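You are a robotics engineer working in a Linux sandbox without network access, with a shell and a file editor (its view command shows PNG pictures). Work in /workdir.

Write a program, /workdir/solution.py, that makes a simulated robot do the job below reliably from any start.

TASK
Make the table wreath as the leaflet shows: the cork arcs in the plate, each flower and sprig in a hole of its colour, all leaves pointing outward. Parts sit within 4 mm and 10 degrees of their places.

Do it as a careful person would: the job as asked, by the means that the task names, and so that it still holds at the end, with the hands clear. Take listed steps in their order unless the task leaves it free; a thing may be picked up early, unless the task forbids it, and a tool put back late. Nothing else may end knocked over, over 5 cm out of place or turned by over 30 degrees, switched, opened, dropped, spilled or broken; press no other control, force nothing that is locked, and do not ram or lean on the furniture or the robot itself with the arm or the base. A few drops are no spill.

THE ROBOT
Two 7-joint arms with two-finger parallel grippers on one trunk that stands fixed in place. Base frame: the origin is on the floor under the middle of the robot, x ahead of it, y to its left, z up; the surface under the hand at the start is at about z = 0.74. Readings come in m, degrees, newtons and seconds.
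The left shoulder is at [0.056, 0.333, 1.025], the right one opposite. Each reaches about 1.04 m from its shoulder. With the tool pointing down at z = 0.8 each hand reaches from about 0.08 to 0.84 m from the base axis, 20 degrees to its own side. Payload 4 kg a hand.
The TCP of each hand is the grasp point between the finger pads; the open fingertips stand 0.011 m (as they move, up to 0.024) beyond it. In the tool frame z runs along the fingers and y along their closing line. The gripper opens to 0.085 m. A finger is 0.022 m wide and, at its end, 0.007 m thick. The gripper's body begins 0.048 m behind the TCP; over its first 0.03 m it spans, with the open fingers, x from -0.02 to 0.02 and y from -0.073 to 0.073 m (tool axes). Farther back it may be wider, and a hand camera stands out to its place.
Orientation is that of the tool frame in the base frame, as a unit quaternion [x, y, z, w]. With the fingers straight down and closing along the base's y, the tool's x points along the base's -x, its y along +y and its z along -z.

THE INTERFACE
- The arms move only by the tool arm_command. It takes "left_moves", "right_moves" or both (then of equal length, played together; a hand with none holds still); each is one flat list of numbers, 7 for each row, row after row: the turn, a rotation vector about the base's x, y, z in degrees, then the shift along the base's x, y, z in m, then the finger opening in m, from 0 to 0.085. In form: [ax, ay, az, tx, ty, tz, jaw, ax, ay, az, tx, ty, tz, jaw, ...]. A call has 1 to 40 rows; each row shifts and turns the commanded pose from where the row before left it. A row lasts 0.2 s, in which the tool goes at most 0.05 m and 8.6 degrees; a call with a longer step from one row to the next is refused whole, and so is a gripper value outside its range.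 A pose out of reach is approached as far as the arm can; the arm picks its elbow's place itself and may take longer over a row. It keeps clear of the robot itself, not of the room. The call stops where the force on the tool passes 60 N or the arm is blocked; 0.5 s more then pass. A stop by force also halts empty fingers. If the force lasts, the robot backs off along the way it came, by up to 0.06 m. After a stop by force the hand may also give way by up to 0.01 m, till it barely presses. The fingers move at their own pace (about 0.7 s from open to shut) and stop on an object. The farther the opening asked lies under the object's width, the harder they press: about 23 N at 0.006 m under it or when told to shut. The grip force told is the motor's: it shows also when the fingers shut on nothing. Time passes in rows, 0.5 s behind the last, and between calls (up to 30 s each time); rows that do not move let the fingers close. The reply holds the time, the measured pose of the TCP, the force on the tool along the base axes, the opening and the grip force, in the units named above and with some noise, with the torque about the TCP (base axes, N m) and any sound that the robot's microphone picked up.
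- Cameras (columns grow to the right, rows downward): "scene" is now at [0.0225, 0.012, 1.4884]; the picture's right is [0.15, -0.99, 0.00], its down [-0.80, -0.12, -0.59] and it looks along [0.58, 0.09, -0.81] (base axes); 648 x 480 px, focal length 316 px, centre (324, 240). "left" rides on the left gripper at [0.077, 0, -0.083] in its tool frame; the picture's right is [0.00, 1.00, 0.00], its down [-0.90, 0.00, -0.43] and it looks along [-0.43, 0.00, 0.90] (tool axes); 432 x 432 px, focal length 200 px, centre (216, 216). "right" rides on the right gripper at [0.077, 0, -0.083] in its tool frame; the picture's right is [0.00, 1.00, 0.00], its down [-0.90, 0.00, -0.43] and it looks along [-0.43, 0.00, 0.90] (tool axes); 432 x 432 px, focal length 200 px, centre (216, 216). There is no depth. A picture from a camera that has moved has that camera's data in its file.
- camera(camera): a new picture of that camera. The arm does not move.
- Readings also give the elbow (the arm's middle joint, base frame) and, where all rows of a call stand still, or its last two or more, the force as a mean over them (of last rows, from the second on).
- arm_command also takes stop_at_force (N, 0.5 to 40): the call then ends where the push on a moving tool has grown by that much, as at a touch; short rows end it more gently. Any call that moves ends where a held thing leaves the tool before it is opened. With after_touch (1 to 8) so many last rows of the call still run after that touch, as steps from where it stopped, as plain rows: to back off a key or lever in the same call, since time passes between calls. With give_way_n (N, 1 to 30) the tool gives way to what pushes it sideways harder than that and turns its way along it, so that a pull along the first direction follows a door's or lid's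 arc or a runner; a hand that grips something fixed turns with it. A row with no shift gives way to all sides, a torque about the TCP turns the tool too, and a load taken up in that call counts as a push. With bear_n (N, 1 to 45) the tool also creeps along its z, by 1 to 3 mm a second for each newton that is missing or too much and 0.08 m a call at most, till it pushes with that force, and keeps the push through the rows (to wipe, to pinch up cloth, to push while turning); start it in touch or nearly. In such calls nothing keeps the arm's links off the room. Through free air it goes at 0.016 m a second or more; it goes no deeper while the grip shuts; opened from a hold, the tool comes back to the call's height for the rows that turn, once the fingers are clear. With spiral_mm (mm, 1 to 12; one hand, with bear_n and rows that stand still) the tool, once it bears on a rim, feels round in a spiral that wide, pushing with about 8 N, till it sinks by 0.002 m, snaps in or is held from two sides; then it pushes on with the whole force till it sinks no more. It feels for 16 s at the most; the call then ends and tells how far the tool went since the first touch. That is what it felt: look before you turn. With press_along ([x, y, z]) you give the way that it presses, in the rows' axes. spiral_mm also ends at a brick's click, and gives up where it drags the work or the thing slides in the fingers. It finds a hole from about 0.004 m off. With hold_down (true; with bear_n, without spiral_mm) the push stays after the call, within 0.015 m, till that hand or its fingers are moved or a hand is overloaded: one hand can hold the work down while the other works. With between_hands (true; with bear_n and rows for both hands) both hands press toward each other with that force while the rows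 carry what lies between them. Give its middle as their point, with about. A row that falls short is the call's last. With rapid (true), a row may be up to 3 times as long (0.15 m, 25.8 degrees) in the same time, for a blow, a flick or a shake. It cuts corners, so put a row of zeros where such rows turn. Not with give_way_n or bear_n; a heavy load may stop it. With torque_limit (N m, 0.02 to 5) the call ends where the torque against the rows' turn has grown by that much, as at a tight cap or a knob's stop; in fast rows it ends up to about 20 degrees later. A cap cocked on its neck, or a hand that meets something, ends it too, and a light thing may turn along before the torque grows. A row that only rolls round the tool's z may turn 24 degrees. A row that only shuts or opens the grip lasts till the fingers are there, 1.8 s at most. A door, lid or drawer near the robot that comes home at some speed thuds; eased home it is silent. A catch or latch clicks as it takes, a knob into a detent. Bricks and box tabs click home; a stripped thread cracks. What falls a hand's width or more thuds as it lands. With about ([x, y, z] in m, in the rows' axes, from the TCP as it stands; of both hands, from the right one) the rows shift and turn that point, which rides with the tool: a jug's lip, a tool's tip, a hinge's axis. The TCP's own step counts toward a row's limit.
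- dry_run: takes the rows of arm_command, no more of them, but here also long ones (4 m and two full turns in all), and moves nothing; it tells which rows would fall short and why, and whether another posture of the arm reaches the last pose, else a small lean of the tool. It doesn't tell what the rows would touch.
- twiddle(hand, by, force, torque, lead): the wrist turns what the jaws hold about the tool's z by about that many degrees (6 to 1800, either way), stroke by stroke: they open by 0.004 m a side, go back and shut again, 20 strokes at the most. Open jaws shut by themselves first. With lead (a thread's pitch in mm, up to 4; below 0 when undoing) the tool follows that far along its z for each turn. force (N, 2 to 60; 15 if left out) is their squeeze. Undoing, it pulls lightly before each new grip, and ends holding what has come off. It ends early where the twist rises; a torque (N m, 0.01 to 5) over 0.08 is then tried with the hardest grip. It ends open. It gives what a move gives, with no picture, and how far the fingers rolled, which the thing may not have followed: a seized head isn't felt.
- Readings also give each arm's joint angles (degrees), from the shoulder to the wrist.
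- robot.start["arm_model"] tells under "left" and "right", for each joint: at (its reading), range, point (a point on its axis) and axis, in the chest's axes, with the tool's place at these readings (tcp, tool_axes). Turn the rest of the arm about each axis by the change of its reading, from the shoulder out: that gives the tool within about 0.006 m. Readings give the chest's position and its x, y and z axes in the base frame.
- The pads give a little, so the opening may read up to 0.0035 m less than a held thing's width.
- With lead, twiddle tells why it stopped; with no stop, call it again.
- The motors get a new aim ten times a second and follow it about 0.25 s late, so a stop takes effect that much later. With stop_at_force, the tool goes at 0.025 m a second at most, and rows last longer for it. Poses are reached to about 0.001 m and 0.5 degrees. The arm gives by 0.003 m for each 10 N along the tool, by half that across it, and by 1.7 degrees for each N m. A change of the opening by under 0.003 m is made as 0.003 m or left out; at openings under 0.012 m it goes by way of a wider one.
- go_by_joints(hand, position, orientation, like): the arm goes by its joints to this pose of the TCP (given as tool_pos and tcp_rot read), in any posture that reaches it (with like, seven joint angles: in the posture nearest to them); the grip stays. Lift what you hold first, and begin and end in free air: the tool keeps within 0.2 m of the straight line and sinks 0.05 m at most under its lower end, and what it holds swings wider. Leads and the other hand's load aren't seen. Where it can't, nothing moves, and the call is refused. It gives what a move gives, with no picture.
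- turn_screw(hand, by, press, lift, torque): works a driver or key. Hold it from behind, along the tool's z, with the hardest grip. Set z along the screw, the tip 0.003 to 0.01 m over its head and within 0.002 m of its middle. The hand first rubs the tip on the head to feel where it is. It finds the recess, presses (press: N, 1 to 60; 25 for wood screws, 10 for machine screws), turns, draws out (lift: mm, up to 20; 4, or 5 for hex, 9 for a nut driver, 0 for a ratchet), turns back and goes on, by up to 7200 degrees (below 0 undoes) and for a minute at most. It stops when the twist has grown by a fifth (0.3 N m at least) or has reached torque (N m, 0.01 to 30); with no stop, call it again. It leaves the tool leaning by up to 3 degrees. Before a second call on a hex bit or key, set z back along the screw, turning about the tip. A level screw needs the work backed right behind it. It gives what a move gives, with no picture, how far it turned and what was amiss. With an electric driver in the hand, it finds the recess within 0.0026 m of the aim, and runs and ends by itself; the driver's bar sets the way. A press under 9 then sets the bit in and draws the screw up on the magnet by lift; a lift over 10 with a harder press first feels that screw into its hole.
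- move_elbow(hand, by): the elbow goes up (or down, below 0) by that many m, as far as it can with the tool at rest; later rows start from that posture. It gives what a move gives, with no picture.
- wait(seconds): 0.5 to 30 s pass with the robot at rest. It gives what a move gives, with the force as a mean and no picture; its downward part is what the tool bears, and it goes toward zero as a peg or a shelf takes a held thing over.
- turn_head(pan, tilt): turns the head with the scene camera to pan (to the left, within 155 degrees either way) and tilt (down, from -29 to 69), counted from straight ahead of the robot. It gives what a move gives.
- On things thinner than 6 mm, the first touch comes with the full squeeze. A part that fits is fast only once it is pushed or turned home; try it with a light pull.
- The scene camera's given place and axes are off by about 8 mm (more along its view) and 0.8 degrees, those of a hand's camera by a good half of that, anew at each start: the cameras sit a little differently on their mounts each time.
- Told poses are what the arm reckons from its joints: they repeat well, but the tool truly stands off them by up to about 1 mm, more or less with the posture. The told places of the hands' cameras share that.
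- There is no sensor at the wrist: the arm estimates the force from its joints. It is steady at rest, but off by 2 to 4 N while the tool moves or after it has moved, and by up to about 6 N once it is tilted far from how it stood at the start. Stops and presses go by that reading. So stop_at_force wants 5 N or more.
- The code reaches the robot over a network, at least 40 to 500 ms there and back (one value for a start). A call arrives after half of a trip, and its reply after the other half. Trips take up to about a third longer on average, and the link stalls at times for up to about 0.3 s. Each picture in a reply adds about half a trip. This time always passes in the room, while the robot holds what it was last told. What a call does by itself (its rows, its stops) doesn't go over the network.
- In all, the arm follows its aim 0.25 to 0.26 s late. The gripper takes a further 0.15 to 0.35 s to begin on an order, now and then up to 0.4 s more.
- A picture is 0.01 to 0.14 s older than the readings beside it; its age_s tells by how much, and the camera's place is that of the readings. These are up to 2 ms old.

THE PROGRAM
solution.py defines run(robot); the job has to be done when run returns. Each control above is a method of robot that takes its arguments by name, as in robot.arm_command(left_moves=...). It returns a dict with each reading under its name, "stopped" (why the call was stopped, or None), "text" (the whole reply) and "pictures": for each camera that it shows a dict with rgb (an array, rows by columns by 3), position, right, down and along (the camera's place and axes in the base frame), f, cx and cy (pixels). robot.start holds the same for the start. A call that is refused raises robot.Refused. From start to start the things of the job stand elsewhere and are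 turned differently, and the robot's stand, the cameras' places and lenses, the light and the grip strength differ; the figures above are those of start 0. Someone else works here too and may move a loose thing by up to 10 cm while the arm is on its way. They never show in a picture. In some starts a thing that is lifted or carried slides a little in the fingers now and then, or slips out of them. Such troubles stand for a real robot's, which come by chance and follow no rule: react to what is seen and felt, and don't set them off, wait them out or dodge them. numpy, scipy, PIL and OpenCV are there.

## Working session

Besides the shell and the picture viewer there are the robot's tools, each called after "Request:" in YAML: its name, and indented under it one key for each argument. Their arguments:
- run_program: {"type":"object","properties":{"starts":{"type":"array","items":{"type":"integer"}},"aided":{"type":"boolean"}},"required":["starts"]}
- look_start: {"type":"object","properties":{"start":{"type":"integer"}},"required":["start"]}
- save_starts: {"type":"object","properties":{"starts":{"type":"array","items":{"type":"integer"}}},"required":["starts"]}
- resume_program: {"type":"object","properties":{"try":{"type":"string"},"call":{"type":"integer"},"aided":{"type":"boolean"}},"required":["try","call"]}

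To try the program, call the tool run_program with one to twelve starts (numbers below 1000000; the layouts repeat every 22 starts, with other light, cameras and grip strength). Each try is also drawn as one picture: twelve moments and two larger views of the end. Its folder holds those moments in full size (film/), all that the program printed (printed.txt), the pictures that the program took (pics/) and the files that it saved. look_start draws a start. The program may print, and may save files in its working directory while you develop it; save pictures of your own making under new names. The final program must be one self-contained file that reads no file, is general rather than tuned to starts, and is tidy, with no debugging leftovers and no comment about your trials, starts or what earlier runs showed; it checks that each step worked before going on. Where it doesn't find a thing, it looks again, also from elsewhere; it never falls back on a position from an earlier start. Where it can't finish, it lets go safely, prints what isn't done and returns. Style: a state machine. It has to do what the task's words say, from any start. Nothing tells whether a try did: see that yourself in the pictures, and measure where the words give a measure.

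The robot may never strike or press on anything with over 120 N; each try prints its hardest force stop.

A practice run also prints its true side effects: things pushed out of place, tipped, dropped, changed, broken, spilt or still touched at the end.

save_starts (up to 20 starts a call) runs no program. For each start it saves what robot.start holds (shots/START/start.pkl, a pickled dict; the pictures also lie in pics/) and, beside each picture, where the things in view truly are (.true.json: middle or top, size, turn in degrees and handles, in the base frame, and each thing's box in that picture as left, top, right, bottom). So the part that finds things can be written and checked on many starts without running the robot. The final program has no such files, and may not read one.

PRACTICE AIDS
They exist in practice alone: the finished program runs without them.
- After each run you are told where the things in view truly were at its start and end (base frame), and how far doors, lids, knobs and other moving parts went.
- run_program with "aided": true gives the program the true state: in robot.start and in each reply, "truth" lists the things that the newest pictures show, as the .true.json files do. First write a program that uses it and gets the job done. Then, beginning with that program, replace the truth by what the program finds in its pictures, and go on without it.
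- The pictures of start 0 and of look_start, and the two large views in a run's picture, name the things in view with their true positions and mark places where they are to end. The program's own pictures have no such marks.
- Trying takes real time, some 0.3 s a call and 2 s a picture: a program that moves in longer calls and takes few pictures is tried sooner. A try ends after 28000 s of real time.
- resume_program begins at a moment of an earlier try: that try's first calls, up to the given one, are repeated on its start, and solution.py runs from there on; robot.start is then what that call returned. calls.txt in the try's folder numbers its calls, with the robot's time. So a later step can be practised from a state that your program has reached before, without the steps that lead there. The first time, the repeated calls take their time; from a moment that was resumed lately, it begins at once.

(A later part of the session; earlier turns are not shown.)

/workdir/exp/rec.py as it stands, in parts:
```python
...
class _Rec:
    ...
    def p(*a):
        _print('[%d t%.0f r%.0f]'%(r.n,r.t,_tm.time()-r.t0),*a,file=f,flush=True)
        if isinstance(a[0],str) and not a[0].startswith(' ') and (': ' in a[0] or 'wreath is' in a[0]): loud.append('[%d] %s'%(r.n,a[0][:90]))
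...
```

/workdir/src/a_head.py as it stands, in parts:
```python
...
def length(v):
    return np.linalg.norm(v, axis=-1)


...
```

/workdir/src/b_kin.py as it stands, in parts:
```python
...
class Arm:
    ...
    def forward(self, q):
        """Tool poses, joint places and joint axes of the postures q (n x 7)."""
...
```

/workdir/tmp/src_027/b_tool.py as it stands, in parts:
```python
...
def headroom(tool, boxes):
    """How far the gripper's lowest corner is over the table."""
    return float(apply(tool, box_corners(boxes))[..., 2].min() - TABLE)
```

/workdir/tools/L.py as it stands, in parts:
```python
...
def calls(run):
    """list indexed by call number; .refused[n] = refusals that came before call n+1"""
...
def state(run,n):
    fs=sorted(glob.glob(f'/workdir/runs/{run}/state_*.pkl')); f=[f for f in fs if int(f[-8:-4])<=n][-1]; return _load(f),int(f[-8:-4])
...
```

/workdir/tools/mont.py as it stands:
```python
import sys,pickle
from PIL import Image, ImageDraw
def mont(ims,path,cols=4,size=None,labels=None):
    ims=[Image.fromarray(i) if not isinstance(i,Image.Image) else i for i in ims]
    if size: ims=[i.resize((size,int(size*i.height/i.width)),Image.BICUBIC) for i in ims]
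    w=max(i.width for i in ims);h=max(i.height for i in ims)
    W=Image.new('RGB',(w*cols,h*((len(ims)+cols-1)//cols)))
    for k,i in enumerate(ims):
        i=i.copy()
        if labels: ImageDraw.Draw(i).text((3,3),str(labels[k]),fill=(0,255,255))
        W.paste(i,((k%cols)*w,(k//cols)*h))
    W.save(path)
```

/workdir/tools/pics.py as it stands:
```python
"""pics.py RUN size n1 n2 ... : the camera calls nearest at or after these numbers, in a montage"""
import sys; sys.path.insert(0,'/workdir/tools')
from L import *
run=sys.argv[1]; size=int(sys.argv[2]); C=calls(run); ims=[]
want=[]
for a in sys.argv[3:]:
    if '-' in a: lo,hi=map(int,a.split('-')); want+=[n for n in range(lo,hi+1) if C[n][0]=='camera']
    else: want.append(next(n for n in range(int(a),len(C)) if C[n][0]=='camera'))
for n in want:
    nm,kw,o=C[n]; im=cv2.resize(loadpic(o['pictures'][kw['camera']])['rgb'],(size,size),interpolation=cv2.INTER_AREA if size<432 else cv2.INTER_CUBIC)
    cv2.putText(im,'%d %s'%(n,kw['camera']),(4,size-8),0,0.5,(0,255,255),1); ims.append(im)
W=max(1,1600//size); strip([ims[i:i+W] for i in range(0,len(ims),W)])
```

```bash
cd /workdir && python3 - <<'E'
import sys; sys.path.insert(0,'tools')
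from L import *
c=calls('032_start44')
for n in range(1012,1110):
    nm,kw,o=c[n]
    if nm=='camera': print(n,kw['camera'],[(t['name'][6:9],t['centre'],t.get('tilt')) for t in o['truth'] if ('rose' in t['name'] or 'sprig' in t['name']) and t['centre'][1]<0.1 and t['centre'][0]>0.35])
    else:
        h=kw.get('hand') or ('left' if 'left_moves' in kw else 'right')
        if h=='right': print(n,nm[:5],h,o[h+'_tool_pos'],o[h+'_opening'],o[h+'_grasp_force'],o[h+'_wrist_force'],np.round(o[h+'_joint angles']),o['stopped'] and o['stopped'][:30],o.get('heard'))
E
sed -n '/^def picture_shift/,/^def /p' src/*.py
```

```text
1012 right [('ros', [0.397, 0.072, 0.778], 0), ('ros', [0.417, -0.082, 0.765], 180), ('pri', [0.5, 0.005, 0.775], 4), ('pri', [0.406, 0.022, 0.775], 3)]
1014 go_by right [0.4445, 0.0363, 0.8679] 0.0351 11.3 [1.8, 2.9, -0.4] [ 42.  49. -41. 102.  82.  77.  38.] None None
1015 right [('ros', [0.397, 0.072, 0.778], 0), ('ros', [0.417, -0.082, 0.765], 180), ('pri', [0.5, 0.005, 0.775], 4), ('pri', [0.406, 0.022, 0.775], 3)]
1016 go_by right [0.4879, 0.0232, 0.8782] 0.0351 10.8 [0.3, 3.8, -0.7] [ 39.  47. -38. 100.  83.  72.  44.] None None
1017 right [('ros', [0.397, 0.072, 0.778], 0), ('ros', [0.417, -0.082, 0.765], 180), ('pri', [0.5, 0.005, 0.775], 4), ('pri', [0.406, 0.022, 0.775], 3)]
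1018 go_by right [0.4447, 0.0361, 0.8683] 0.0351 11.0 [1.0, 3.6, 0.9] [ 43.  49. -40. 102.  82.  76.  39.] None None
1019 arm_c right [0.4466, 0.0338, 0.8221] 0.0351 10.8 [0.6, 2.2, 1.7] [ 44.  54. -37. 103.  86.  74.  33.] None None
1020 arm_c right [0.447, 0.0347, 0.823] 0.0351 10.9 [0.2, 1.7, 1.2] [ 44.  54. -37. 103.  86.  74.  33.] None None
1021 arm_c right [0.4468, 0.0347, 0.8228] 0.0351 10.7 [1.9, 2.4, 0.5] [ 44.  54. -37. 103.  86.  74.  32.] None None
1022 arm_c right [0.4465, 0.0346, 0.8223] 0.0351 10.8 [1.7, 2.7, -0.1] [ 44.  54. -37. 103.  86.  74.  32.] None None
1023 arm_c right [0.4454, 0.0343, 0.7993] 0.0351 11.1 [0.4, 2.7, 3.0] [ 45.  56. -36. 104.  88.  73.  30.] None None
1024 right [('ros', [0.397, 0.071, 0.778], 0), ('ros', [0.417, -0.082, 0.765], 180), ('pri', [0.5, 0.005, 0.775], 4), ('pri', [0.406, 0.022, 0.775], 3)]
1025 arm_c right [0.445, 0.0333, 0.8692] 0.0351 11.4 [0.6, 2.7, -1.7] [ 43.  48. -39. 103.  82.  76.  38.] None None
1027 go_by right [0.3959, -0.0256, 0.9412] 0.0351 11.5 [1.3, 0.7, 0.1] [ 40.  38. -42. 100.  61.  83.  29.] None None
1028 go_by right [0.4004, -0.1019, 0.9533] 0.0351 11.7 [-0.3, 0.7, 0.0] [ 17.  38. -42.  85.  30.  88.  -1.] None None
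1029 go_by right [0.4796, -0.0548, 0.9396] 0.0351 10.9 [-1.1, 2.3, 1.1] [-13.  49. -41.  83. -16.  67. -72.] None None
1030 left [('ros', [0.395, 0.071, 0.778], 0), ('ros', [0.417, -0.082, 0.765], 180), ('pri', [0.5, 0.005, 0.775], 3), ('pri', [0.405, 0.022, 0.775], 3)]
1031 go_by right [0.4075, -0.14, 0.8974] 0.0351 10.8 [-1.4, 2.9, -0.6] [  1.  37. -45.  97.  27.  69. -16.] None None
1032 go_by right [0.4626, -0.0449, 0.9398] 0.0351 11.3 [0.9, 2.0, -0.2] [ 23.  30. -47. 122.  90.  60.  50.] None None
1033 left [('ros', [0.395, 0.071, 0.778], 0), ('ros', [0.417, -0.082, 0.765], 180), ('pri', [0.5, 0.005, 0.775], 3), ('pri', [0.405, 0.022, 0.775], 3)]
1034 go_by right [0.4633, -0.0508, 0.9392] 0.0351 11.0 [0.4, 2.2, 0.1] [ -4.  26. -55. 133. 121.  32.  57.] None None
1035 left [('ros', [0.395, 0.071, 0.778], 0), ('ros', [0.417, -0.082, 0.765], 180), ('pri', [0.5, 0.005, 0.775], 3), ('pri', [0.405, 0.022, 0.775], 3)]
1036 right [('ros', [0.395, 0.071, 0.778], 0), ('ros', [0.417, -0.082, 0.765], 180), ('pri', [0.5, 0.005, 0.775], 3), ('pri', [0.405, 0.022, 0.775], 3)]
1038 go_by right [0.446, 0.0332, 0.8696] 0.0351 10.8 [0.6, 1.5, -0.6] [ 41.  45. -38. 108.  85.  69.  40.] None None
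1039 right [('ros', [0.395, 0.071, 0.778], 0), ('ros', [0.417, -0.082, 0.765], 180), ('pri', [0.5, 0.005, 0.775], 3), ('pri', [0.405, 0.022, 0.775], 3)]
1040 arm_c right [0.4445, 0.0322, 0.8245] 0.0351 10.3 [1.2, 3.8, -0.1] [ 43.  50. -36. 109.  90.  68.  34.] None None
1041 arm_c right [0.4456, 0.0327, 0.825] 0.0351 11.1 [1.2, 2.2, 0.2] [ 43.  50. -36. 109.  90.  68.  34.] None None
1042 arm_c right [0.4454, 0.0327, 0.8248] 0.0351 11.0 [1.2, 2.1, 0.1] [ 43.  50. -36. 109.  90.  68.  34.] None None
1043 arm_c right [0.4446, 0.0324, 0.8248] 0.0351 10.6 [0.5, 3.4, 0.5] [ 43.  50. -36. 109.  90.  68.  34.] None None
1044 arm_c right [0.4452, 0.0333, 0.8019] 0.0351 10.4 [0.7, 1.0, 3.4] [ 44.  53. -34. 109.  93.  67.  31.] None None
1045 right [('ros', [0.396, 0.071, 0.778], 0), ('ros', [0.417, -0.082, 0.765], 180), ('pri', [0.5, 0.005, 0.775], 3), ('pri', [0.406, 0.022, 0.775], 3)]
1046 arm_c right [0.4449, 0.0332, 0.871] 0.0351 10.4 [2.0, 2.8, -0.6] [ 41.  45. -38. 108.  85.  69.  40.] None None
1047 go_by right [0.4388, -0.0971, 0.9168] 0.0351 10.7 [1.2, 2.0, -0.6] [ 21.  43. -41.  84.  40.  86.  -0.] None None
1048 go_by right [0.4829, -0.052, 0.9422] 0.0351 10.7 [-1.4, 0.5, 0.6] [ -2.  55. -36.  64. -10.  88. -64.] None None
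1050 go_by right [0.4827, -0.0519, 0.942] 0.0351 11.0 [-0.7, 0.8, 0.6] [ -2.  55. -36.  64. -10.  88. -64.] None None
1051 left [('ros', [0.396, 0.071, 0.778], 0), ('ros', [0.417, -0.082, 0.765], 180), ('pri', [0.5, 0.005, 0.775], 3), ('pri', [0.405, 0.022, 0.775], 3)]
1052 go_by right [0.4628, -0.1468, 0.8767] 0.0351 10.8 [-0.9, 1.5, -0.4] [  7.  42. -44.  94.  42.  71.  -6.] None None
1053 go_by right [0.4629, -0.0458, 0.9414] 0.0351 11.1 [0.9, 2.2, -0.1] [ 17.  28. -49. 124.  93.  53.  53.] None None
1054 left [('ros', [0.396, 0.071, 0.778], 0), ('ros', [0.417, -0.082, 0.765], 180), ('pri', [0.5, 0.005, 0.775], 3), ('pri', [0.405, 0.022, 0.775], 3)]
1055 go_by right [0.3597, -0.1259, 0.8949] 0.0351 10.6 [-0.1, 0.4, 0.9] [ -4.  26. -52. 116.  29.  48.   0.] None None
1056 go_by right [0.4719, -0.0553, 0.9412] 0.0351 10.5 [-1.7, 1.9, -0.5] [-23.  34. -46. 114. -38.  27. -82.] None None
1057 left [('ros', [0.396, 0.071, 0.778], 0), ('ros', [0.417, -0.082, 0.765], 180), ('pri', [0.5, 0.005, 0.775], 3), ('pri', [0.405, 0.022, 0.775], 3)]
1058 right [('ros', [0.396, 0.071, 0.778], 0), ('ros', [0.417, -0.082, 0.765], 180), ('pri', [0.5, 0.005, 0.775], 3), ('pri', [0.405, 0.022, 0.775], 3)]
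1060 go_by right [0.363, -0.0814, 0.898] 0.0351 10.8 [0.2, 1.7, 0.0] [ 16.  34. -47. 104.  38.  66.  12.] None None
1061 go_by right [0.4448, 0.033, 0.8708] 0.0351 10.5 [1.2, 2.6, 0.7] [ 40.  45. -39. 107.  84.  69.  42.] None None
1062 right [('ros', [0.396, 0.071, 0.778], 0), ('ros', [0.417, -0.082, 0.765], 180), ('pri', [0.5, 0.005, 0.775], 3), ('pri', [0.405, 0.022, 0.775], 3)]
1063 arm_c right [0.4464, 0.0329, 0.8253] 0.0351 10.1 [0.5, 1.8, 0.4] [ 42.  50. -36. 108.  89.  67.  36.] None None
1064 arm_c right [0.4462, 0.0326, 0.8261] 0.0351 10.8 [1.1, 1.5, -0.3] [ 42.  50. -36. 108.  89.  67.  36.] None None
1065 arm_c right [0.4464, 0.0328, 0.8023] 0.0351 10.5 [2.5, 3.6, 1.8] [ 43.  53. -35. 108.  91.  67.  32.] None None
1066 right [('ros', [0.397, 0.071, 0.778], 0), ('ros', [0.417, -0.082, 0.765], 180), ('pri', [0.5, 0.005, 0.775], 3), ('pri', [0.406, 0.021, 0.775], 3)]
1067 arm_c right [0.4466, 0.0325, 0.8728] 0.0351 10.5 [0.0, 1.9, -1.9] [ 41.  44. -38. 107.  83.  68.  42.] None None
1068 go_by right [0.4422, -0.0908, 0.9212] 0.0351 10.6 [0.2, 0.9, -0.5] [ 21.  43. -41.  83.  39.  86.   1.] None None
1069 go_by right [0.4817, -0.052, 0.9433] 0.0351 11.4 [-0.4, 2.7, 1.8] [ -2.  54. -36.  64.  -9.  88. -64.] None None
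1071 go_by right [0.4815, -0.0518, 0.9431] 0.0351 10.6 [-2.8, 2.3, 0.8] [ -2.  54. -36.  64.  -9.  88. -64.] None None
1072 left [('ros', [0.396, 0.071, 0.778], 0), ('ros', [0.417, -0.082, 0.765], 180), ('pri', [0.5, 0.005, 0.775], 3), ('pri', [0.406, 0.021, 0.775], 3)]
1073 go_by right [0.5148, -0.1643, 0.8841] 0.0351 10.8 [-0.7, 1.4, 0.6] [  1.  39. -44.  96.  47.  62.  -0.] None None
1074 go_by right [0.4642, -0.0493, 0.9425] 0.0351 10.9 [1.1, 2.1, 0.5] [  5.  24. -50. 129. 103.  35.  62.] None None
1075 left [('ros', [0.396, 0.071, 0.778], 0), ('ros', [0.417, -0.082, 0.765], 180), ('pri', [0.5, 0.005, 0.775], 3), ('pri', [0.406, 0.021, 0.775], 3)]
1076 go_by right [0.406, -0.1226, 0.8692] 0.0351 10.5 [0.2, 1.1, -0.2] [ -8.  28. -47. 120.  34.  31. -11.] None None
1077 go_by right [0.4724, -0.0551, 0.9424] 0.0351 10.7 [-0.4, 2.6, 1.2] [-22.  33. -45. 112. -35.  29. -85.] None None
1078 left [('ros', [0.396, 0.071, 0.778], 0), ('ros', [0.417, -0.082, 0.765], 180), ('pri', [0.5, 0.005, 0.775], 3), ('pri', [0.406, 0.021, 0.775], 3)]
1079 right [('ros', [0.396, 0.071, 0.778], 0), ('ros', [0.417, -0.082, 0.765], 180), ('pri', [0.5, 0.005, 0.775], 3), ('pri', [0.406, 0.021, 0.775], 3)]
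1081 go_by right [0.373, -0.0901, 0.8996] 0.0351 11.3 [-0.3, 2.3, 1.1] [ 16.  32. -46. 106.  40.  64.  13.] None None
1082 go_by right [0.4461, 0.0322, 0.8713] 0.0351 10.9 [2.0, 1.7, 0.2] [ 39.  44. -39. 110.  88.  66.  43.] None None
1083 right [('ros', [0.396, 0.071, 0.778], 0), ('ros', [0.417, -0.082, 0.765], 180), ('pri', [0.5, 0.005, 0.775], 3), ('pri', [0.406, 0.021, 0.775], 3)]
1084 go_by right [0.4517, -0.0973, 0.9213] 0.0351 11.0 [0.4, 1.2, 0.7] [ 20.  44. -43.  84.  43.  86.   2.] None None
1085 go_by right [0.4824, -0.0509, 0.9428] 0.0351 10.9 [-2.3, 2.8, 0.3] [  0.  56. -35.  60.  -9.  92. -60.] None None
1087 go_by right [0.4822, -0.0508, 0.9426] 0.0351 11.4 [-2.1, 0.9, -0.8] [  0.  56. -35.  60.  -9.  92. -60.] None None
1088 left [('ros', [0.396, 0.071, 0.778], 0), ('ros', [0.417, -0.082, 0.765], 180), ('pri', [0.5, 0.005, 0.775], 3), ('pri', [0.406, 0.021, 0.775], 3)]
1089 go_by right [0.4842, -0.1495, 0.8824] 0.0351 10.6 [-0.6, 2.0, 0.9] [  6.  42. -43.  93.  43.  70.  -1.] None None
1090 go_by right [0.4631, -0.0467, 0.9426] 0.0351 11.2 [0.3, 2.9, 0.5] [ 14.  27. -50. 125.  94.  48.  59.] None None
1091 left [('ros', [0.396, 0.071, 0.778], 0), ('ros', [0.417, -0.082, 0.765], 180), ('pri', [0.5, 0.005, 0.775], 3), ('pri', [0.406, 0.021, 0.775], 3)]
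1092 go_by right [0.4101, -0.1377, 0.8621] 0.0351 11.3 [0.1, 2.3, 0.5] [ -2.  33. -46. 112.  35.  47. -10.] None None
1093 go_by right [0.4757, -0.0552, 0.943] 0.0351 10.9 [-1.4, 2.1, 0.0] [-18.  40. -41.  99. -25.  48. -78.] None None
1094 left [('ros', [0.396, 0.071, 0.778], 0), ('ros', [0.417, -0.082, 0.765], 180), ('pri', [0.5, 0.005, 0.775], 3), ('pri', [0.406, 0.021, 0.775], 3)]
1095 right [('ros', [0.396, 0.071, 0.778], 0), ('ros', [0.417, -0.082, 0.765], 180), ('pri', [0.5, 0.005, 0.775], 3), ('pri', [0.406, 0.021, 0.775], 3)]
1097 go_by right [0.3847, -0.0771, 0.911] 0.0351 11.4 [-0.8, 0.7, -0.9] [ 18.  38. -42.  92.  32.  76.   4.] None None
1098 go_by right [0.445, 0.0364, 0.8765] 0.0351 11.1 [1.8, 1.0, 0.0] [ 43.  48. -39.  97.  75.  76.  43.] None None
1099 right [('ros', [0.396, 0.071, 0.778], 0), ('ros', [0.417, -0.082, 0.765], 180), ('pri', [0.5, 0.005, 0.775], 3), ('pri', [0.406, 0.021, 0.775], 3)]
1100 arm_c right [0.4452, 0.0356, 0.8308] 0.0351 10.5 [-0.3, 2.0, 1.3] [ 44.  52. -36.  98.  79.  74.  38.] None None
1101 arm_c right [0.4455, 0.0353, 0.8311] 0.0351 10.8 [0.5, 1.9, 0.7] [ 44.  52. -36.  98.  78.  74.  38.] None None
1102 arm_c right [0.4458, 0.0353, 0.8075] 0.0351 10.8 [-0.1, 3.1, 1.7] [ 44.  55. -36.  99.  81.  74.  35.] None None
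1103 right [('ros', [0.396, 0.07, 0.778], 0), ('ros', [0.417, -0.082, 0.765], 180), ('pri', [0.5, 0.005, 0.775], 3), ('pri', [0.406, 0.021, 0.775], 3)]
1104 arm_c right [0.4456, 0.0355, 0.8068] 0.0435 0.1 [1.3, 2.0, 0.5] [ 44.  56. -36.  99.  81.  74.  35.] None None
1105 arm_c right [0.4269, 0.0429, 0.8468] 0.0435 0.1 [0.5, 1.9, 0.9] [ 46.  51. -38.  98.  76.  76.  38.] None None
1106 arm_c right [0.427, 0.0429, 0.8464] 0.0853 0.1 [0.6, 2.1, 1.1] [ 46.  51. -38.  98.  76.  76.  38.] None None
1107 right [('ros', [0.396, 0.07, 0.778], 0), ('ros', [0.417, -0.082, 0.765], 180), ('pri', [0.5, 0.005, 0.775], 3), ('pri', [0.406, 0.021, 0.775], 3)]
1108 go_by right [0.4533, -0.3356, 0.9257] 0.0853 0.1 [-0.8, 2.4, 0.6] [  0.  29. -27. 104.  39.  70.  34.] None None
1109 go_by right [0.3397, -0.5002, 0.9998] 0.0853 0.2 [0.2, 2.0, 0.7] [-43.   6. -12. 109.   1.  65.  30.] None None
def picture_shift(before, after, part):
    """How far (m) a held part, given as it is in the later view, has moved between two views of its hand."""
    pixels, depths = after.project(part.balls[:, :3])
    mask = np.zeros_like(after.blocked)
    cv2.fillConvexPoly(mask, cv2.convexHull(pixels.astype(np.int32)), 1)
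    coloured = (before.scores[part.kind.colour] > 0) | (before.scores[part.kind.hole] > 0)
    rows, columns = np.nonzero((mask > 0) & (before.blocked == 0) & coloured)
    if len(rows) < 60:
        return np.inf
    old, new = (np.log(view.rgb + 15) for view in (before, after))
    old, new = (image - cv2.GaussianBlur(image, (0, 0), 5) for image in (old, new))
    shifts = np.array(list(itertools.product(range(-9, 10), repeat=2)))
    patch = unit(old[rows, columns].ravel())
    match = np.array([patch @ unit(new[(rows + down) % len(new), (columns + right) % new.shape[1]].ravel())
                      for down, right in shifts])
    print("  shift", shifts[match.argmax()], match.max().round(2), match[len(match) // 2].round(2))  # DEV
    return length(shifts[match.argmax()]) * depths.mean() / after.f if match.max() > 0.3 else np.inf

# ---------------------------------------------------------------- what is known about the table

HOLE_DEPTH = 0.0183


class Bench:
    """The things on the table, as last seen.  A hole is named by its quarter of the plate and its number on the arc."""

    def __init__(self):
        self.plate = None
        self.leaflet = np.zeros((0, 4))
        self.racks, self.loose_arcs, self.seated_arcs = [], [], {}
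        self.loose_parts, self.leads, self.planted = [], [], {}
        self.relief = self.sure_relief = None

    def slot(self, number):
        """The pose of an arc that sits in that quarter of the plate."""
        return self.plate @ flat_pose((0, 0, 0), 45 + 90 * number)

    def holes(self, kind):
        return [(slot, k) for slot in self.seated_arcs for k, colour in enumerate(HOLE_COLOURS) if colour == kind.hole]

    def free_holes(self, kind):
        return [hole for hole in self.holes(kind) if hole not in self.planted]

    def mouth(self, hole):
        return apply(self.seated_arcs[hole[0]], HOLES[hole[1]])

    def seat(self, hole):
        """The pose of a part that is home in the hole, with its leaf outward."""
        return flat_pose(self.mouth(hole) - HOLE_DEPTH * Z, bearing(self.mouth(hole) - self.plate[:3, 3]))

    def is_planted(self, kind, point, place):
        """Whether a planted part of the kind has that point of it at the place."""
        return any(part.kind is kind and length((apply(part.pose, point) - place)[:2]) < 0.016 and place[2] > CORK_TOP
                   for part in self.planted.values())

    def stands_proud(self, hole):
        part = self.planted[hole]
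        return part.pose[2, 3] - self.seat(hole)[2, 3] > (3 if part.kind.leafy else 7) * MM

    def twist(self, hole):
        """By how much the leaf of the part in the hole is turned from pointing outward."""
        part = self.planted[hole]
        return part.kind.leafy * abs(wrap(bearing(part.pose[:3, 0]) - bearing(self.seat(hole)[:3, 0])))

    def shift_arc(self, slot, by):
        """Follows an arc that has shifted within the play that it has in the plate."""
        self.seated_arcs[slot] = shifted(self.seated_arcs[slot], by)
        self.planted.update({hole: Part(part.kind, shifted(part.pose, by))
                             for hole, part in self.planted.items() if hole[0] == slot})

    def move_plate(self, plate):
        """Takes the plate's new pose, and moves what is in it along."""
        move = np.eye(4) if self.plate is None else plate @ inverse(self.plate)
        self.plate = plate
        self.seated_arcs = {slot: move @ arc for slot, arc in self.seated_arcs.items()}
        self.planted = {hole: Part(part.kind, move @ part.pose) for hole, part in self.planted.items()}
        self.draw_relief()

    def ring_offsets(self, views):
        """For the empty holes whose rings show: by how much they lie off their places."""
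        offsets = {}
        for kind in KINDS:
            for hole in self.free_holes(kind):
                mouth = self.mouth(hole)
                rings = [measure_ring(view, kind.hole, mouth) for view in views if view.sees(mouth)]
                rings = [ring for ring in rings if ring is not None]
                if rings:
                    offsets[hole] = np.median(rings, 0) - mouth
        return offsets

    def hole_offset(self, view, hole):
        """By how much the hole lies off its place, by its own ring or else by those near it; None where none shows."""
        offsets = self.ring_offsets([view])
        near = [offset for other, offset in offsets.items() if length(self.mouth(other) - self.mouth(hole)) < 0.08]
        print("  rings", hole, len(offsets), len(near), None if hole not in offsets else (offsets[hole][:2] / MM).round(1), near and (np.median(near, 0)[:2] / MM).round(1))  # DEV
        return offsets.get(hole, np.median(near, 0) if near else None)

    def locate_plate(self, views):
        """Finds the plate by its outline, and its turn by the dividers or by the colours round the wreath."""
        guesses = ([] if self.plate is None else [self.plate[:3, 3]]) + [spot_plate(views)]
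        fits = [fit_plate_middle(views, guess) for guess in guesses if guess is not None]
        middle, support = max(fits, key=lambda fit: fit[1], default=(None, 0))
        if support < 35 - len(self.planted):
            raise Setback("the plate is not to be seen")
        before = 0.0 if self.plate is None else bearing(self.plate[:3, 0])
        if not self.seated_arcs:
            yaw = fit_plate_yaw(views, middle)
        else:
            yaw = before if length((middle - self.plate[:3, 3])[:2]) < 4 * MM else self.wreath_yaw(views, middle)
        if yaw is None:
            raise Setback("the plate's turn is not to be seen")
        self.move_plate(flat_pose((*middle[:2], CORK_TOP), before + wrap(yaw - before, 90)))
        offsets = self.ring_offsets(views)
        if len(offsets) >= 2:
            places = np.array([self.mouth(hole) for hole in offsets] + [self.plate[:3, 3]] * 4)
            self.move_plate(fit_flat_pose(places, places + [*offsets.values(), *np.zeros((4, 3))]) @ self.plate)

    def wreath_yaw(self, views, middle):
        yaws, score = bearing(self.plate[:3, 0]) + np.arange(-45, 45, 0.5), 0
        for kind in (ROSE, BUTTERCUP):
            images = [cv2.GaussianBlur(np.float32(view.scores[kind.colour] > 0), (0, 0), 4) for view in views]
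            local = np.array([apply(inverse(self.plate), self.planted[hole].middle if hole in self.planted
                                    else self.mouth(hole)) for hole in self.holes(kind)])
            places = np.array([apply(flat_pose((*middle[:2], CORK_TOP), yaw), local) for yaw in yaws])
            score = score + mosaic(views, images, places)[0].mean(1)
        return yaws[score.argmax()] if score.max() > 0.1 else None

    def locate_arcs(self, views):
        """Finds the arcs that are not yet known to be seated."""
        self.loose_arcs = []
        for arc in arcs_through_rings(views, list(self.seated_arcs.values())):
            slot = next((slot for slot in range(4) if self.sits_in(arc, slot)), None)
            if slot is None:
                self.loose_arcs.append(arc)
            else:
                self.seated_arcs[slot] = self.slot(slot)

    def sits_in(self, arc, slot):
        return length(apply(arc, HOLES) - apply(self.slot(slot), HOLES)).max() < 3 * MM

    def locate_parts(self, views, middle, half):
        """Replaces what is known of the loose parts within `half` of `middle` by what the views show."""
        xs, ys = (np.arange(middle[k] - half[k] - 0.012, middle[k] + half[k] + 0.012, 4 * MM) for k in (0, 1))
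        least_evidence = 0.45 if max(half) > 0.1 else 0.28
        found = [part for kind in KINDS for part in find_parts(views, kind, self, xs, ys, least_evidence)]
        kept = [part for part in self.loose_parts if (np.abs(part.middle - middle)[:2] > half).any()
                and all(length(part.middle - new.middle) > 0.018 for new in found)]
        self.loose_parts = kept + found

    def find_leads(self, views):
        """Notes where the views show the colour of a kind though no known part lies there."""
        grid = level_grid(np.arange(*SEARCH_X, 4 * MM), self.plate[1, 3] + np.arange(-0.55, 0.55, 4 * MM), TABLE + 0.02)
        unexplained = length((grid - self.plate[:3, 3])[..., :2]) > PLATE_RADIUS + 0.04
        for part in self.loose_parts:
            unexplained &= length((grid - part.centre)[..., :2]) > 0.04
        self.leads = []
        for kind in KINDS:
            images = [cv2.GaussianBlur(np.float32(view.scores[kind.hole] > 0), (0, 0), 4) for view in views]
            mean, count = mosaic(views, images, grid)
            score = mean * (count >= 2) * unexplained
            while score.max() > 0.47:
                place = grid.reshape(-1, 3)[score.argmax()]
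                print("  lead", kind.name, place.round(3), score.max().round(2))  # DEV
                self.leads.append(Part(kind, pose(place - kind.middle)))
                score[length(grid - place) < 0.05] = 0

    def draw_relief(self):
        """Maps the heights of the hard things, millimetre by millimetre."""
        origin = np.array([SEARCH_X[0], SEARCH_Y[0]])
        self.relief = np.full(np.round(np.diff([SEARCH_X, SEARCH_Y])[:, 0] / MM).astype(int), TABLE, np.float32)
        bend = heading(np.linspace(-ARC_HALF_ANGLE, ARC_HALF_ANGLE, 16))
        strips = np.stack([ARC_OUTER * bend[:-1], ARC_OUTER * bend[1:], ARC_INNER * bend[1:], ARC_INNER * bend[:-1]], 1)
        shapes = [(apply(self.plate, PLATE_RADIUS * heading(np.arange(0, 360, 6.0))), PLATE_TOP)]
        shapes += [(apply(rack.pose, np.append(rack.half, 0) * CORNERS[[0, 2, 6, 4]]), RACK_TOP) for rack in self.racks]
        shapes += [(strip, strip[:, 2].max()) for T in [*self.loose_arcs, *self.seated_arcs.values()]
                   for strip in apply(T, strips)]
        for outline, top in sorted(shapes, key=lambda shape: shape[1]):
            cv2.fillPoly(self.relief, [np.round((outline[:, :2] - origin) / MM)[:, ::-1].astype(np.int32)], float(top))
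        self.sure_relief = cv2.erode(self.relief, np.ones((9, 9), np.uint8))

    def height(self, points, sure=False):
        """The height of what is hard under the points; where it has to be `sure`, edges are not counted."""
        cells = np.round((points[..., :2] - (SEARCH_X[0], SEARCH_Y[0])) / MM).astype(int)
        cells = np.clip(cells, 0, np.array(self.relief.shape) - 1)
        return (self.sure_relief if sure else self.relief)[cells[..., 0], cells[..., 1]]

    def footing(self, poses, points, balls):
        """For parts with their balls at these points: how far they are sunk in, and how far they are afloat."""
        bottoms = points[..., 2] - balls[:, 3]
        in_hole = (poses[..., 2, 2:3] > 0.9) & (balls[:, 2] < HOLE_DEPTH + MM)
        sunk = (np.where(in_hole, TABLE, self.height(points, sure=True)) - bottoms).max(-1)
        afloat = (bottoms - self.height(points)).min(-1)
        return np.maximum(sunk - 3 * MM, 0), np.maximum(afloat - 6 * MM, 0)

    def hides(self, points, eye):
        """Whether a hard thing stands between the points and the eye."""
        rays = (eye - points) / (eye - points)[..., 2:]
        hidden = np.zeros(points.shape[:-1], bool)
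        for z in (TABLE + 0.012, TABLE + 0.023, CORK_TOP - MM):
            hidden |= (points[..., 2] < z) & (self.height(points + rays * (z - points[..., 2:])) > z)
        return hidden

    def obstacles(self, near, but=None):
        """Balls for all that stands near a place, but for one part or arc."""
        span = np.sinh(np.linspace(-2, 2, 91)) * 0.042
        tops = level_grid(near[0] + span, near[1] + span, 0.0).reshape(-1, 3)
        tops[:, 2] = self.height(tops)
        if any(arc is but for arc in self.loose_arcs):
            local = apply(inverse(but), tops)
            within = np.abs(length(local[:, :2]) - ARC_MIDDLE[0]) < (ARC_OUTER - ARC_INNER) / 2 + 2 * MM
            tops = tops[~(within & (local[:, 0] > 0.9 * np.abs(local[:, 1])))]
        balls = [np.pad(tops[tops[:, 2] > TABLE + MM], ((0, 0), (0, 1))), self.leaflet]
        balls += [part.balls + (0, 0, 0, MM) for part in [*self.loose_parts, *self.planted.values()]
                  if part is not but and length(part.middle - near) < 0.2]
        return np.concatenate(balls)

# ---------------------------------------------------------------- moving about over the table

FLIGHT = 0.078  # the height over the table above which nothing on it stands, bar the leaflet


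def camera_pose(target, distance, azimuth, elevation, lift=10.0):
```

```bash
cd /workdir && python3 tools/pics.py 032_start44 330 1012-1062
```

```text
(no output)
```

View /workdir/tmp/a.png

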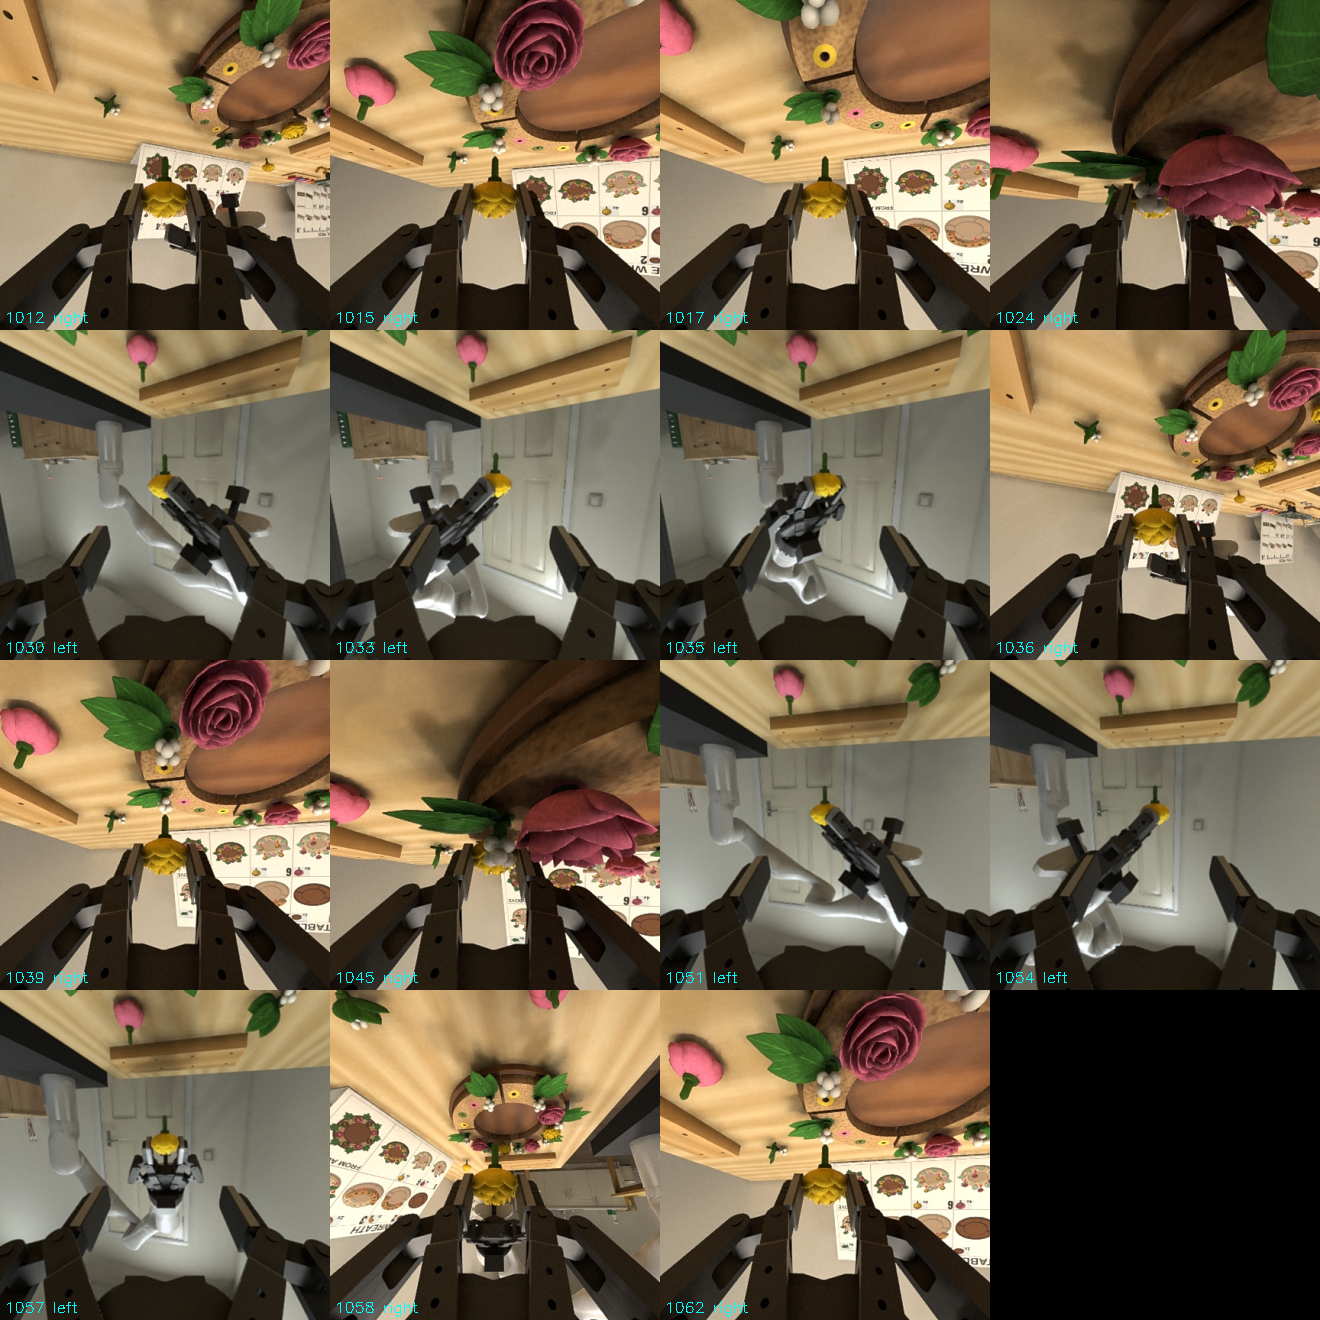

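```bash
cd /workdir && python3 - <<'E'
import sys; sys.path.insert(0,'tools')
from L import *
c=calls('032_start44'); j,k=state('029_start44',982); last=calls('029_start44')[981][2]
for n in range(983,1013):
    nm,kw,o=c[n]
    if nm=='camera': print(n,kw['camera'],[(t['name'][6:9],t['centre'],t.get('tilt')) for t in o['truth'] if ('rose' in t['name'] or 'sprig' in t['name']) and t['centre'][1]<0.1 and t['centre'][0]>0.4])
    else:
        h=kw.get('hand') or ('left' if 'left_moves' in kw else 'right'); H=j.rig.hands[h]
        j.rig.readings=o
        q0,q1=np.array(last[h+'_joint angles']),np.array(o[h+'_joint angles']); T=H.arm.forward(np.linspace(q0,q1,17))[0]; p=T[:,:3,3]
        print(n,nm[:5],h,round(o['t']-last['t'],1),o[h+'_tool_pos'],np.round(q1),'minh',round(min(headroom(t,H.boxes) for t in T),3),'bulge',length(p-np.linspace(p[0],p[-1],17)).max().round(3),'like',np.round(np.abs(q1-kw['like']).max()) if 'like' in kw else '',o['stopped'] and o['stopped'][:30],o.get('heard'))
        last=o
    for e in c.refused.get(n,[]): print('   refused',e[1])
E
python3 tools/pics.py 032_start44 330 983-1011
```

```text
983 go_by left -0.6 [0.3924, 0.3577, 0.8335] [-29.  41. -38. 106.  25.  63. -22.] minh 0.077 bulge 0.013 like 2.0 None None
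984 left [('ros', [0.417, -0.082, 0.765], 180), ('pri', [0.5, 0.005, 0.775], 4), ('pri', [0.406, 0.022, 0.775], 3)]
985 go_by left 3.6 [0.394, 0.3733, 0.8688] [-24.  31. -38. 113.  35.  60.  14.] minh 0.079 bulge 0.002 like 2.0 None None
986 go_by left 2.3 [0.4026, 0.366, 0.8337] [-15.  31. -36. 125.  55.  47.  38.] minh 0.079 bulge 0.007 like 1.0 None None
987 left [('ros', [0.417, -0.082, 0.765], 180), ('pri', [0.5, 0.005, 0.775], 4), ('pri', [0.406, 0.022, 0.775], 3)]
988 go_by left 6.9 [0.3394, 0.5003, 1.0003] [-46.   6. -16. 109.   2.  65.  29.] minh 0.079 bulge 0.037 like 1.0 None None
989 arm_c right 2.0 [0.3398, -0.4999, 0.9998] [-43.   6. -13. 109.   2.  64.  -0.] minh 0.238 bulge 0.0 like  None None
990 go_by right 3.4 [0.5897, -0.2298, 0.8872] [ -9.  36. -36.  98.  43.  44. -15.] minh 0.118 bulge 0.07 like 2.0 None None
991 go_by right 3.3 [0.3974, 0.3166, 0.8535] [ 23.  66. -61.  86.  84.  23. -30.] minh 0.081 bulge 0.08 like 3.0 None None
992 right [('ros', [0.417, -0.082, 0.765], 180), ('pri', [0.5, 0.005, 0.775], 4), ('pri', [0.406, 0.022, 0.775], 3)]
993 arm_c right 2.3 [0.3987, 0.3156, 0.7935] [ 24.  71. -56.  86.  95.  17. -40.] minh 0.03 bulge 0.002 like  None None
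994 arm_c right 2.5 [0.4004, 0.341, 0.7689] [ 28.  75. -55.  81.  93.  17. -37.] minh 0.004 bulge 0.001 like  None None
995 arm_c right 1.2 [0.4008, 0.3409, 0.7692] [ 27.  75. -55.  81.  93.  17. -38.] minh 0.004 bulge 0.0 like  None None
996 arm_c right 1.6 [0.4007, 0.3409, 0.7692] [ 27.  75. -55.  81.  93.  17. -38.] minh 0.003 bulge 0.0 like  None None
997 arm_c right 1.9 [0.4007, 0.3409, 0.7692] [ 27.  75. -55.  81.  93.  17. -38.] minh 0.003 bulge 0.0 like  None None
998 arm_c right 2.1 [0.4008, 0.3412, 0.8507] [ 25.  70. -64.  80.  80.  26. -25.] minh 0.003 bulge 0.004 like  None None
999 go_by left 4.0 [0.4941, 0.3149, 0.947] [-35.  42. -29.  82. -14.  80. -16.] minh 0.173 bulge 0.016 like 1.0 None None
1000 go_by left 1.5 [0.5119, 0.3182, 0.9445] [-35.  50. -29.  74. -16.  88. -22.] minh 0.171 bulge 0.001 like 2.0 None None
1001 go_by left 1.6 [0.5261, 0.2987, 0.9983] [-33.  51. -31.  65. -21.  98. -32.] minh 0.171 bulge 0.001 like 2.0 None None
1002 go_by left 2.7 [0.5132, 0.0228, 0.962] [-14.  66. -42.  69. -32.  81. -62.] minh 0.147 bulge 0.018 like 2.0 None None
1003 go_by right 3.0 [0.3354, 0.206, 0.9673] [ 19.  42. -62.  94.  45.  37. -50.] minh 0.086 bulge 0.015 like 3.0 None None
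1004 go_by right 3.3 [0.3805, 0.0174, 0.9697] [ -6.  36. -56.  96.   3.  54. -70.] minh 0.181 bulge 0.029 like 2.0 None None
1005 go_by right 2.2 [0.4783, -0.0546, 0.9397] [-15.  46. -41.  88. -19.  60. -73.] minh 0.176 bulge 0.003 like 1.0 None None
1006 left [('ros', [0.417, -0.082, 0.765], 180), ('pri', [0.5, 0.005, 0.775], 4), ('pri', [0.406, 0.022, 0.775], 3)]
1007 go_by right 5.2 [0.396, -0.136, 0.8972] [  4.  36. -46. 100.  29.  68.  -9.] minh 0.125 bulge 0.042 like 0.0 None None
1008 go_by right 4.9 [0.4632, -0.0446, 0.9396] [ 26.  32. -46. 118.  84.  64.  49.] minh 0.125 bulge 0.045 like 1.0 None None
1009 left [('ros', [0.417, -0.082, 0.765], 180), ('pri', [0.5, 0.005, 0.775], 4), ('pri', [0.406, 0.022, 0.775], 3)]
1010 go_by right 3.2 [0.4645, -0.0491, 0.9393] [  3.  26. -52. 131. 113.  38.  57.] minh 0.175 bulge 0.017 like 1.0 None None
1011 left [('ros', [0.417, -0.082, 0.765], 180), ('pri', [0.5, 0.005, 0.775], 4), ('pri', [0.406, 0.022, 0.775], 3)]
1012 right [('ros', [0.417, -0.082, 0.765], 180), ('pri', [0.5, 0.005, 0.775], 4), ('pri', [0.406, 0.022, 0.775], 3)]
```

View /workdir/tmp/a.png

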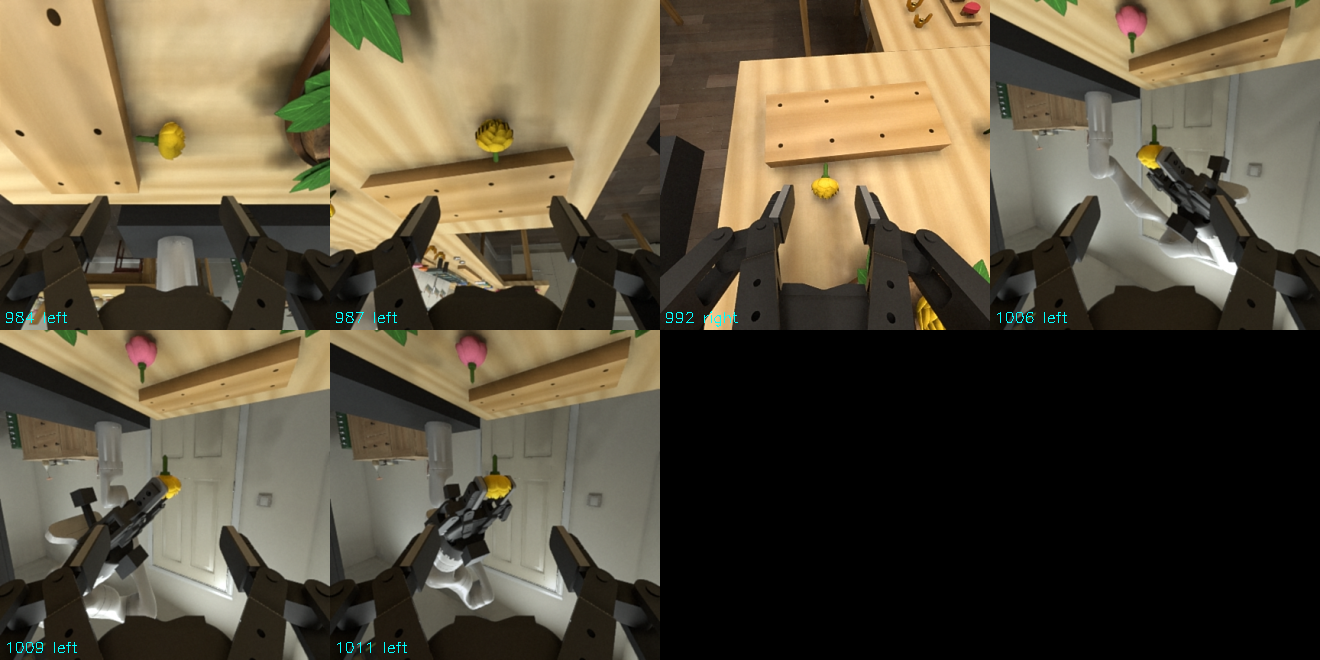

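```bash
cd /workdir && cat src/c_vision.py | sed -n 1,136p
```

```text
# ---------------------------------------------------------------- pictures

TABLE_TINT = np.array([1.217, 1.0, 0.684])
PLAIN_GAINS = np.array([1.03, 1.0, 0.96])  # for a camera without a colour cast


def colour_scores(rgb):
    """For each colour of the job a picture that is positive where a pixel has that colour."""
    R, G, B = np.moveaxis(rgb, -1, 0)
    glare = np.clip(R - 235, 0, 20) / 20  # 1 where red is so bright that it is cut off
    return {
        "green": np.minimum(G - (0.84 + 0.0008 * G) * R - 1, 0.7 * (0.78 * G - B - 1.5)),
        "yellow": np.minimum.reduce([0.36 * G - B - 2, R - (1.08 - 0.12 * glare) * G, 1.55 * G - R, G - 36]),
        "pink": np.maximum(np.minimum(R - (1.45 - 0.3 * glare) * G - 5, 2 * (B - 0.90 * G - 1)),
                           np.minimum(R - 1.95 * G - 8, 2 * (B - 0.68 * G - 1))),
        "white": np.minimum.reduce([B - 0.80 * G, 1.17 * G - R, 0.3 * (G - 85)]),
        "plate": np.minimum.reduce([R - 1.32 * G, 0.88 * G - B, B - 0.36 * G, R - 25]),
    }


class View:
    """A picture with the pose of its camera (x to the right, y down, z along the view)."""

    def __init__(self, camera, picture, gain):
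        self.camera, self.f = camera, picture["f"]
        self.centre = np.array([picture["cx"], picture["cy"]]) - 0.5
        axes = Rotation.from_matrix(np.stack([picture["right"], picture["down"], picture["along"]], 1))
        self.pose = self.told = pose(picture["position"], axes.as_matrix())
        self.joints = None
        self.rgb = picture["rgb"].astype(np.float32) * np.float32(gain)
        self.blocked = np.zeros(self.rgb.shape[:2], np.uint8)
        self.scores = colour_scores(cv2.GaussianBlur(self.rgb, (0, 0), 0.6))

    @property
    def eye(self):
        return self.pose[:3, 3]

    def project(self, points):
        """Pixels and depths of points."""
        local = (np.asarray(points) - self.eye) @ self.pose[:3, :3]
        depth = np.maximum(local[..., 2], MM)
        return self.centre + self.f * local[..., :2] / depth[..., None], depth

    def on_level(self, pixels, z):
        """Where the rays through pixels meet the height z."""
        flat = (np.asarray(pixels, float) - self.centre) / self.f
        rays = np.concatenate([flat, np.ones_like(flat[..., :1])], -1) @ self.pose[:3, :3].T
        return self.eye + rays * (z - self.eye[2]) / np.minimum(rays[..., 2:], -1e-3)

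    def sample(self, image, points, outside=0.0):
        return sample(image, self.project(points)[0], outside)

    def sees(self, points):
        return self.sample(self.blocked, points, outside=1) == 0

    def block(self, points):
        """Marks the outline of these points as hidden."""
        pixels, depth = self.project(points)
        if depth.max() > 5 * MM:
            cv2.fillConvexPoly(self.blocked, cv2.convexHull(np.clip(pixels, -2e4, 2e4).astype(np.int32)), 1)

    def blank(self, balls):
        """Takes the colours of a thing out of the picture, and marks it as hidden."""
        ahead = balls[self.project(balls[:, :3])[1] > 0.02, :3]
        if len(ahead):
            outline = np.zeros_like(self.blocked)
            pixels = self.project(ahead[:, None] + 6 * MM * CORNERS)[0].reshape(-1, 2)
            cv2.fillConvexPoly(outline, cv2.convexHull(np.clip(pixels, -2e4, 2e4).astype(np.int32)), 1)
            self.blocked |= outline
            for score in self.scores.values():
                score[outline > 0] = -9


def sample(image, pixels, outside=0.0):
    """An image's values between its pixels."""
    flat = np.clip(pixels, -1e4, 1e4).astype(np.float32).reshape(-1, 2)
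    grid = np.concatenate([flat, np.zeros((256 - len(flat) % 256, 2), np.float32)]).reshape(-1, 256, 2)
    values = cv2.remap(image, grid, None, cv2.INTER_LINEAR, borderValue=(outside,) * 3)
    return values.reshape(-1, *image.shape[2:])[:len(flat)].reshape(pixels.shape[:-1] + image.shape[2:])


def level_grid(xs, ys, z):
    return np.stack(np.broadcast_arrays(np.asarray(xs)[:, None], np.asarray(ys)[None, :], z), -1)


def white_balance(view):
    """The gains that give the table its known tint, unless the table is too bright to show it."""
    top = level_grid(np.linspace(0.3, 0.7, 60), np.linspace(-0.35, 0.45, 120), TABLE).reshape(-1, 3)
    seen = view.sample(view.rgb, top[view.sees(top)]) + 1
    wood = seen[(seen[:, 1] > np.percentile(seen[:, 1], 35)) & (seen[:, 2] < 0.92 * seen[:, 0])]
    sound = wood[wood[:, 0] < 253]
    return TABLE_TINT / np.median(sound / sound[:, 1:2], 0) if len(sound) > 0.3 * len(wood) else PLAIN_GAINS


def find_edges(view, image, points, outward, reach, step):
    """How far outward from the points the image falls most steeply, and by how much it falls there."""
    offsets = np.arange(-reach, reach + step / 2, step)
    along = points[:, None] + offsets[:, None] * outward[:, None]
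    profile = view.sample(image, along)
    fall = cv2.GaussianBlur(profile[:, :-4] - profile[:, 4:], (5, 1), 0)
    rows, peak = np.arange(len(points)), fall[:, 1:-1].argmax(1) + 1
    before, top, after = (fall[rows, peak + k] for k in (-1, 0, 1))
    between = np.clip(0.5 * (after - before) / np.maximum(2 * top - before - after, 1e-6), -1, 1)
    return offsets[peak + 2] + step * between, top * view.sees(along).all(1)


def fit_circle(offsets, outward, usable, slack, stiffness=0.5):
    """The shift and growth of a circle that explain its edge offsets, and the edges that agree."""
    design = np.column_stack([outward[:, :2], np.ones(len(outward))])
    weight = usable.astype(float)
    for scale in (4, 3, 2, 1.5, 1, 1):
        normal = design.T * weight @ design + np.diag([0.05, 0.05, stiffness])
        fit = np.linalg.solve(normal, design.T @ (weight * offsets))
        miss = np.abs(offsets - design @ fit)
        weight = usable / (1 + (miss / (scale * slack)) ** 2) ** 2
    return np.append(fit[:2], 0), fit[2], usable & (miss < 1.5 * slack)


RING_RADIUS = {"green": 7.9 * MM, "pink": 8.55 * MM, "yellow": 8.3 * MM}
RING_CONTRAST = {"green": (-1.0, 0.8, 0.0), "pink": (0.3, -1.0, 0.9), "yellow": (0.0, 0.8, -1.0)}


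def measure_ring(view, colour, guess, axes=np.eye(3)):
    """The middle of the coloured ring round a hole along the z of `axes`, or None where it does not show well."""
    image = view.rgb @ np.float32(RING_CONTRAST[colour])
    spokes, middle = heading(np.arange(0, 360, 7.5)), np.array(guess, float)
    outward = spokes @ axes.T
    pixel = length(middle - view.eye) / view.f
    for reach in (5 * MM, 3 * MM, 2.5 * MM):
        offsets, fall = find_edges(view, image, middle + RING_RADIUS[colour] * outward, outward,
                                   reach + pixel, 0.35 * pixel)
        shift, growth, good = fit_circle(offsets, spokes, fall > max(5.0, 0.3 * np.median(fall)), 0.4 * pixel)
        middle += axes @ shift
    round_enough = good.mean() > 0.55 and length(spokes[good].mean(0)) < 0.5
    return middle if round_enough and abs(growth) < 0.7 * MM + 0.3 * pixel else None
```

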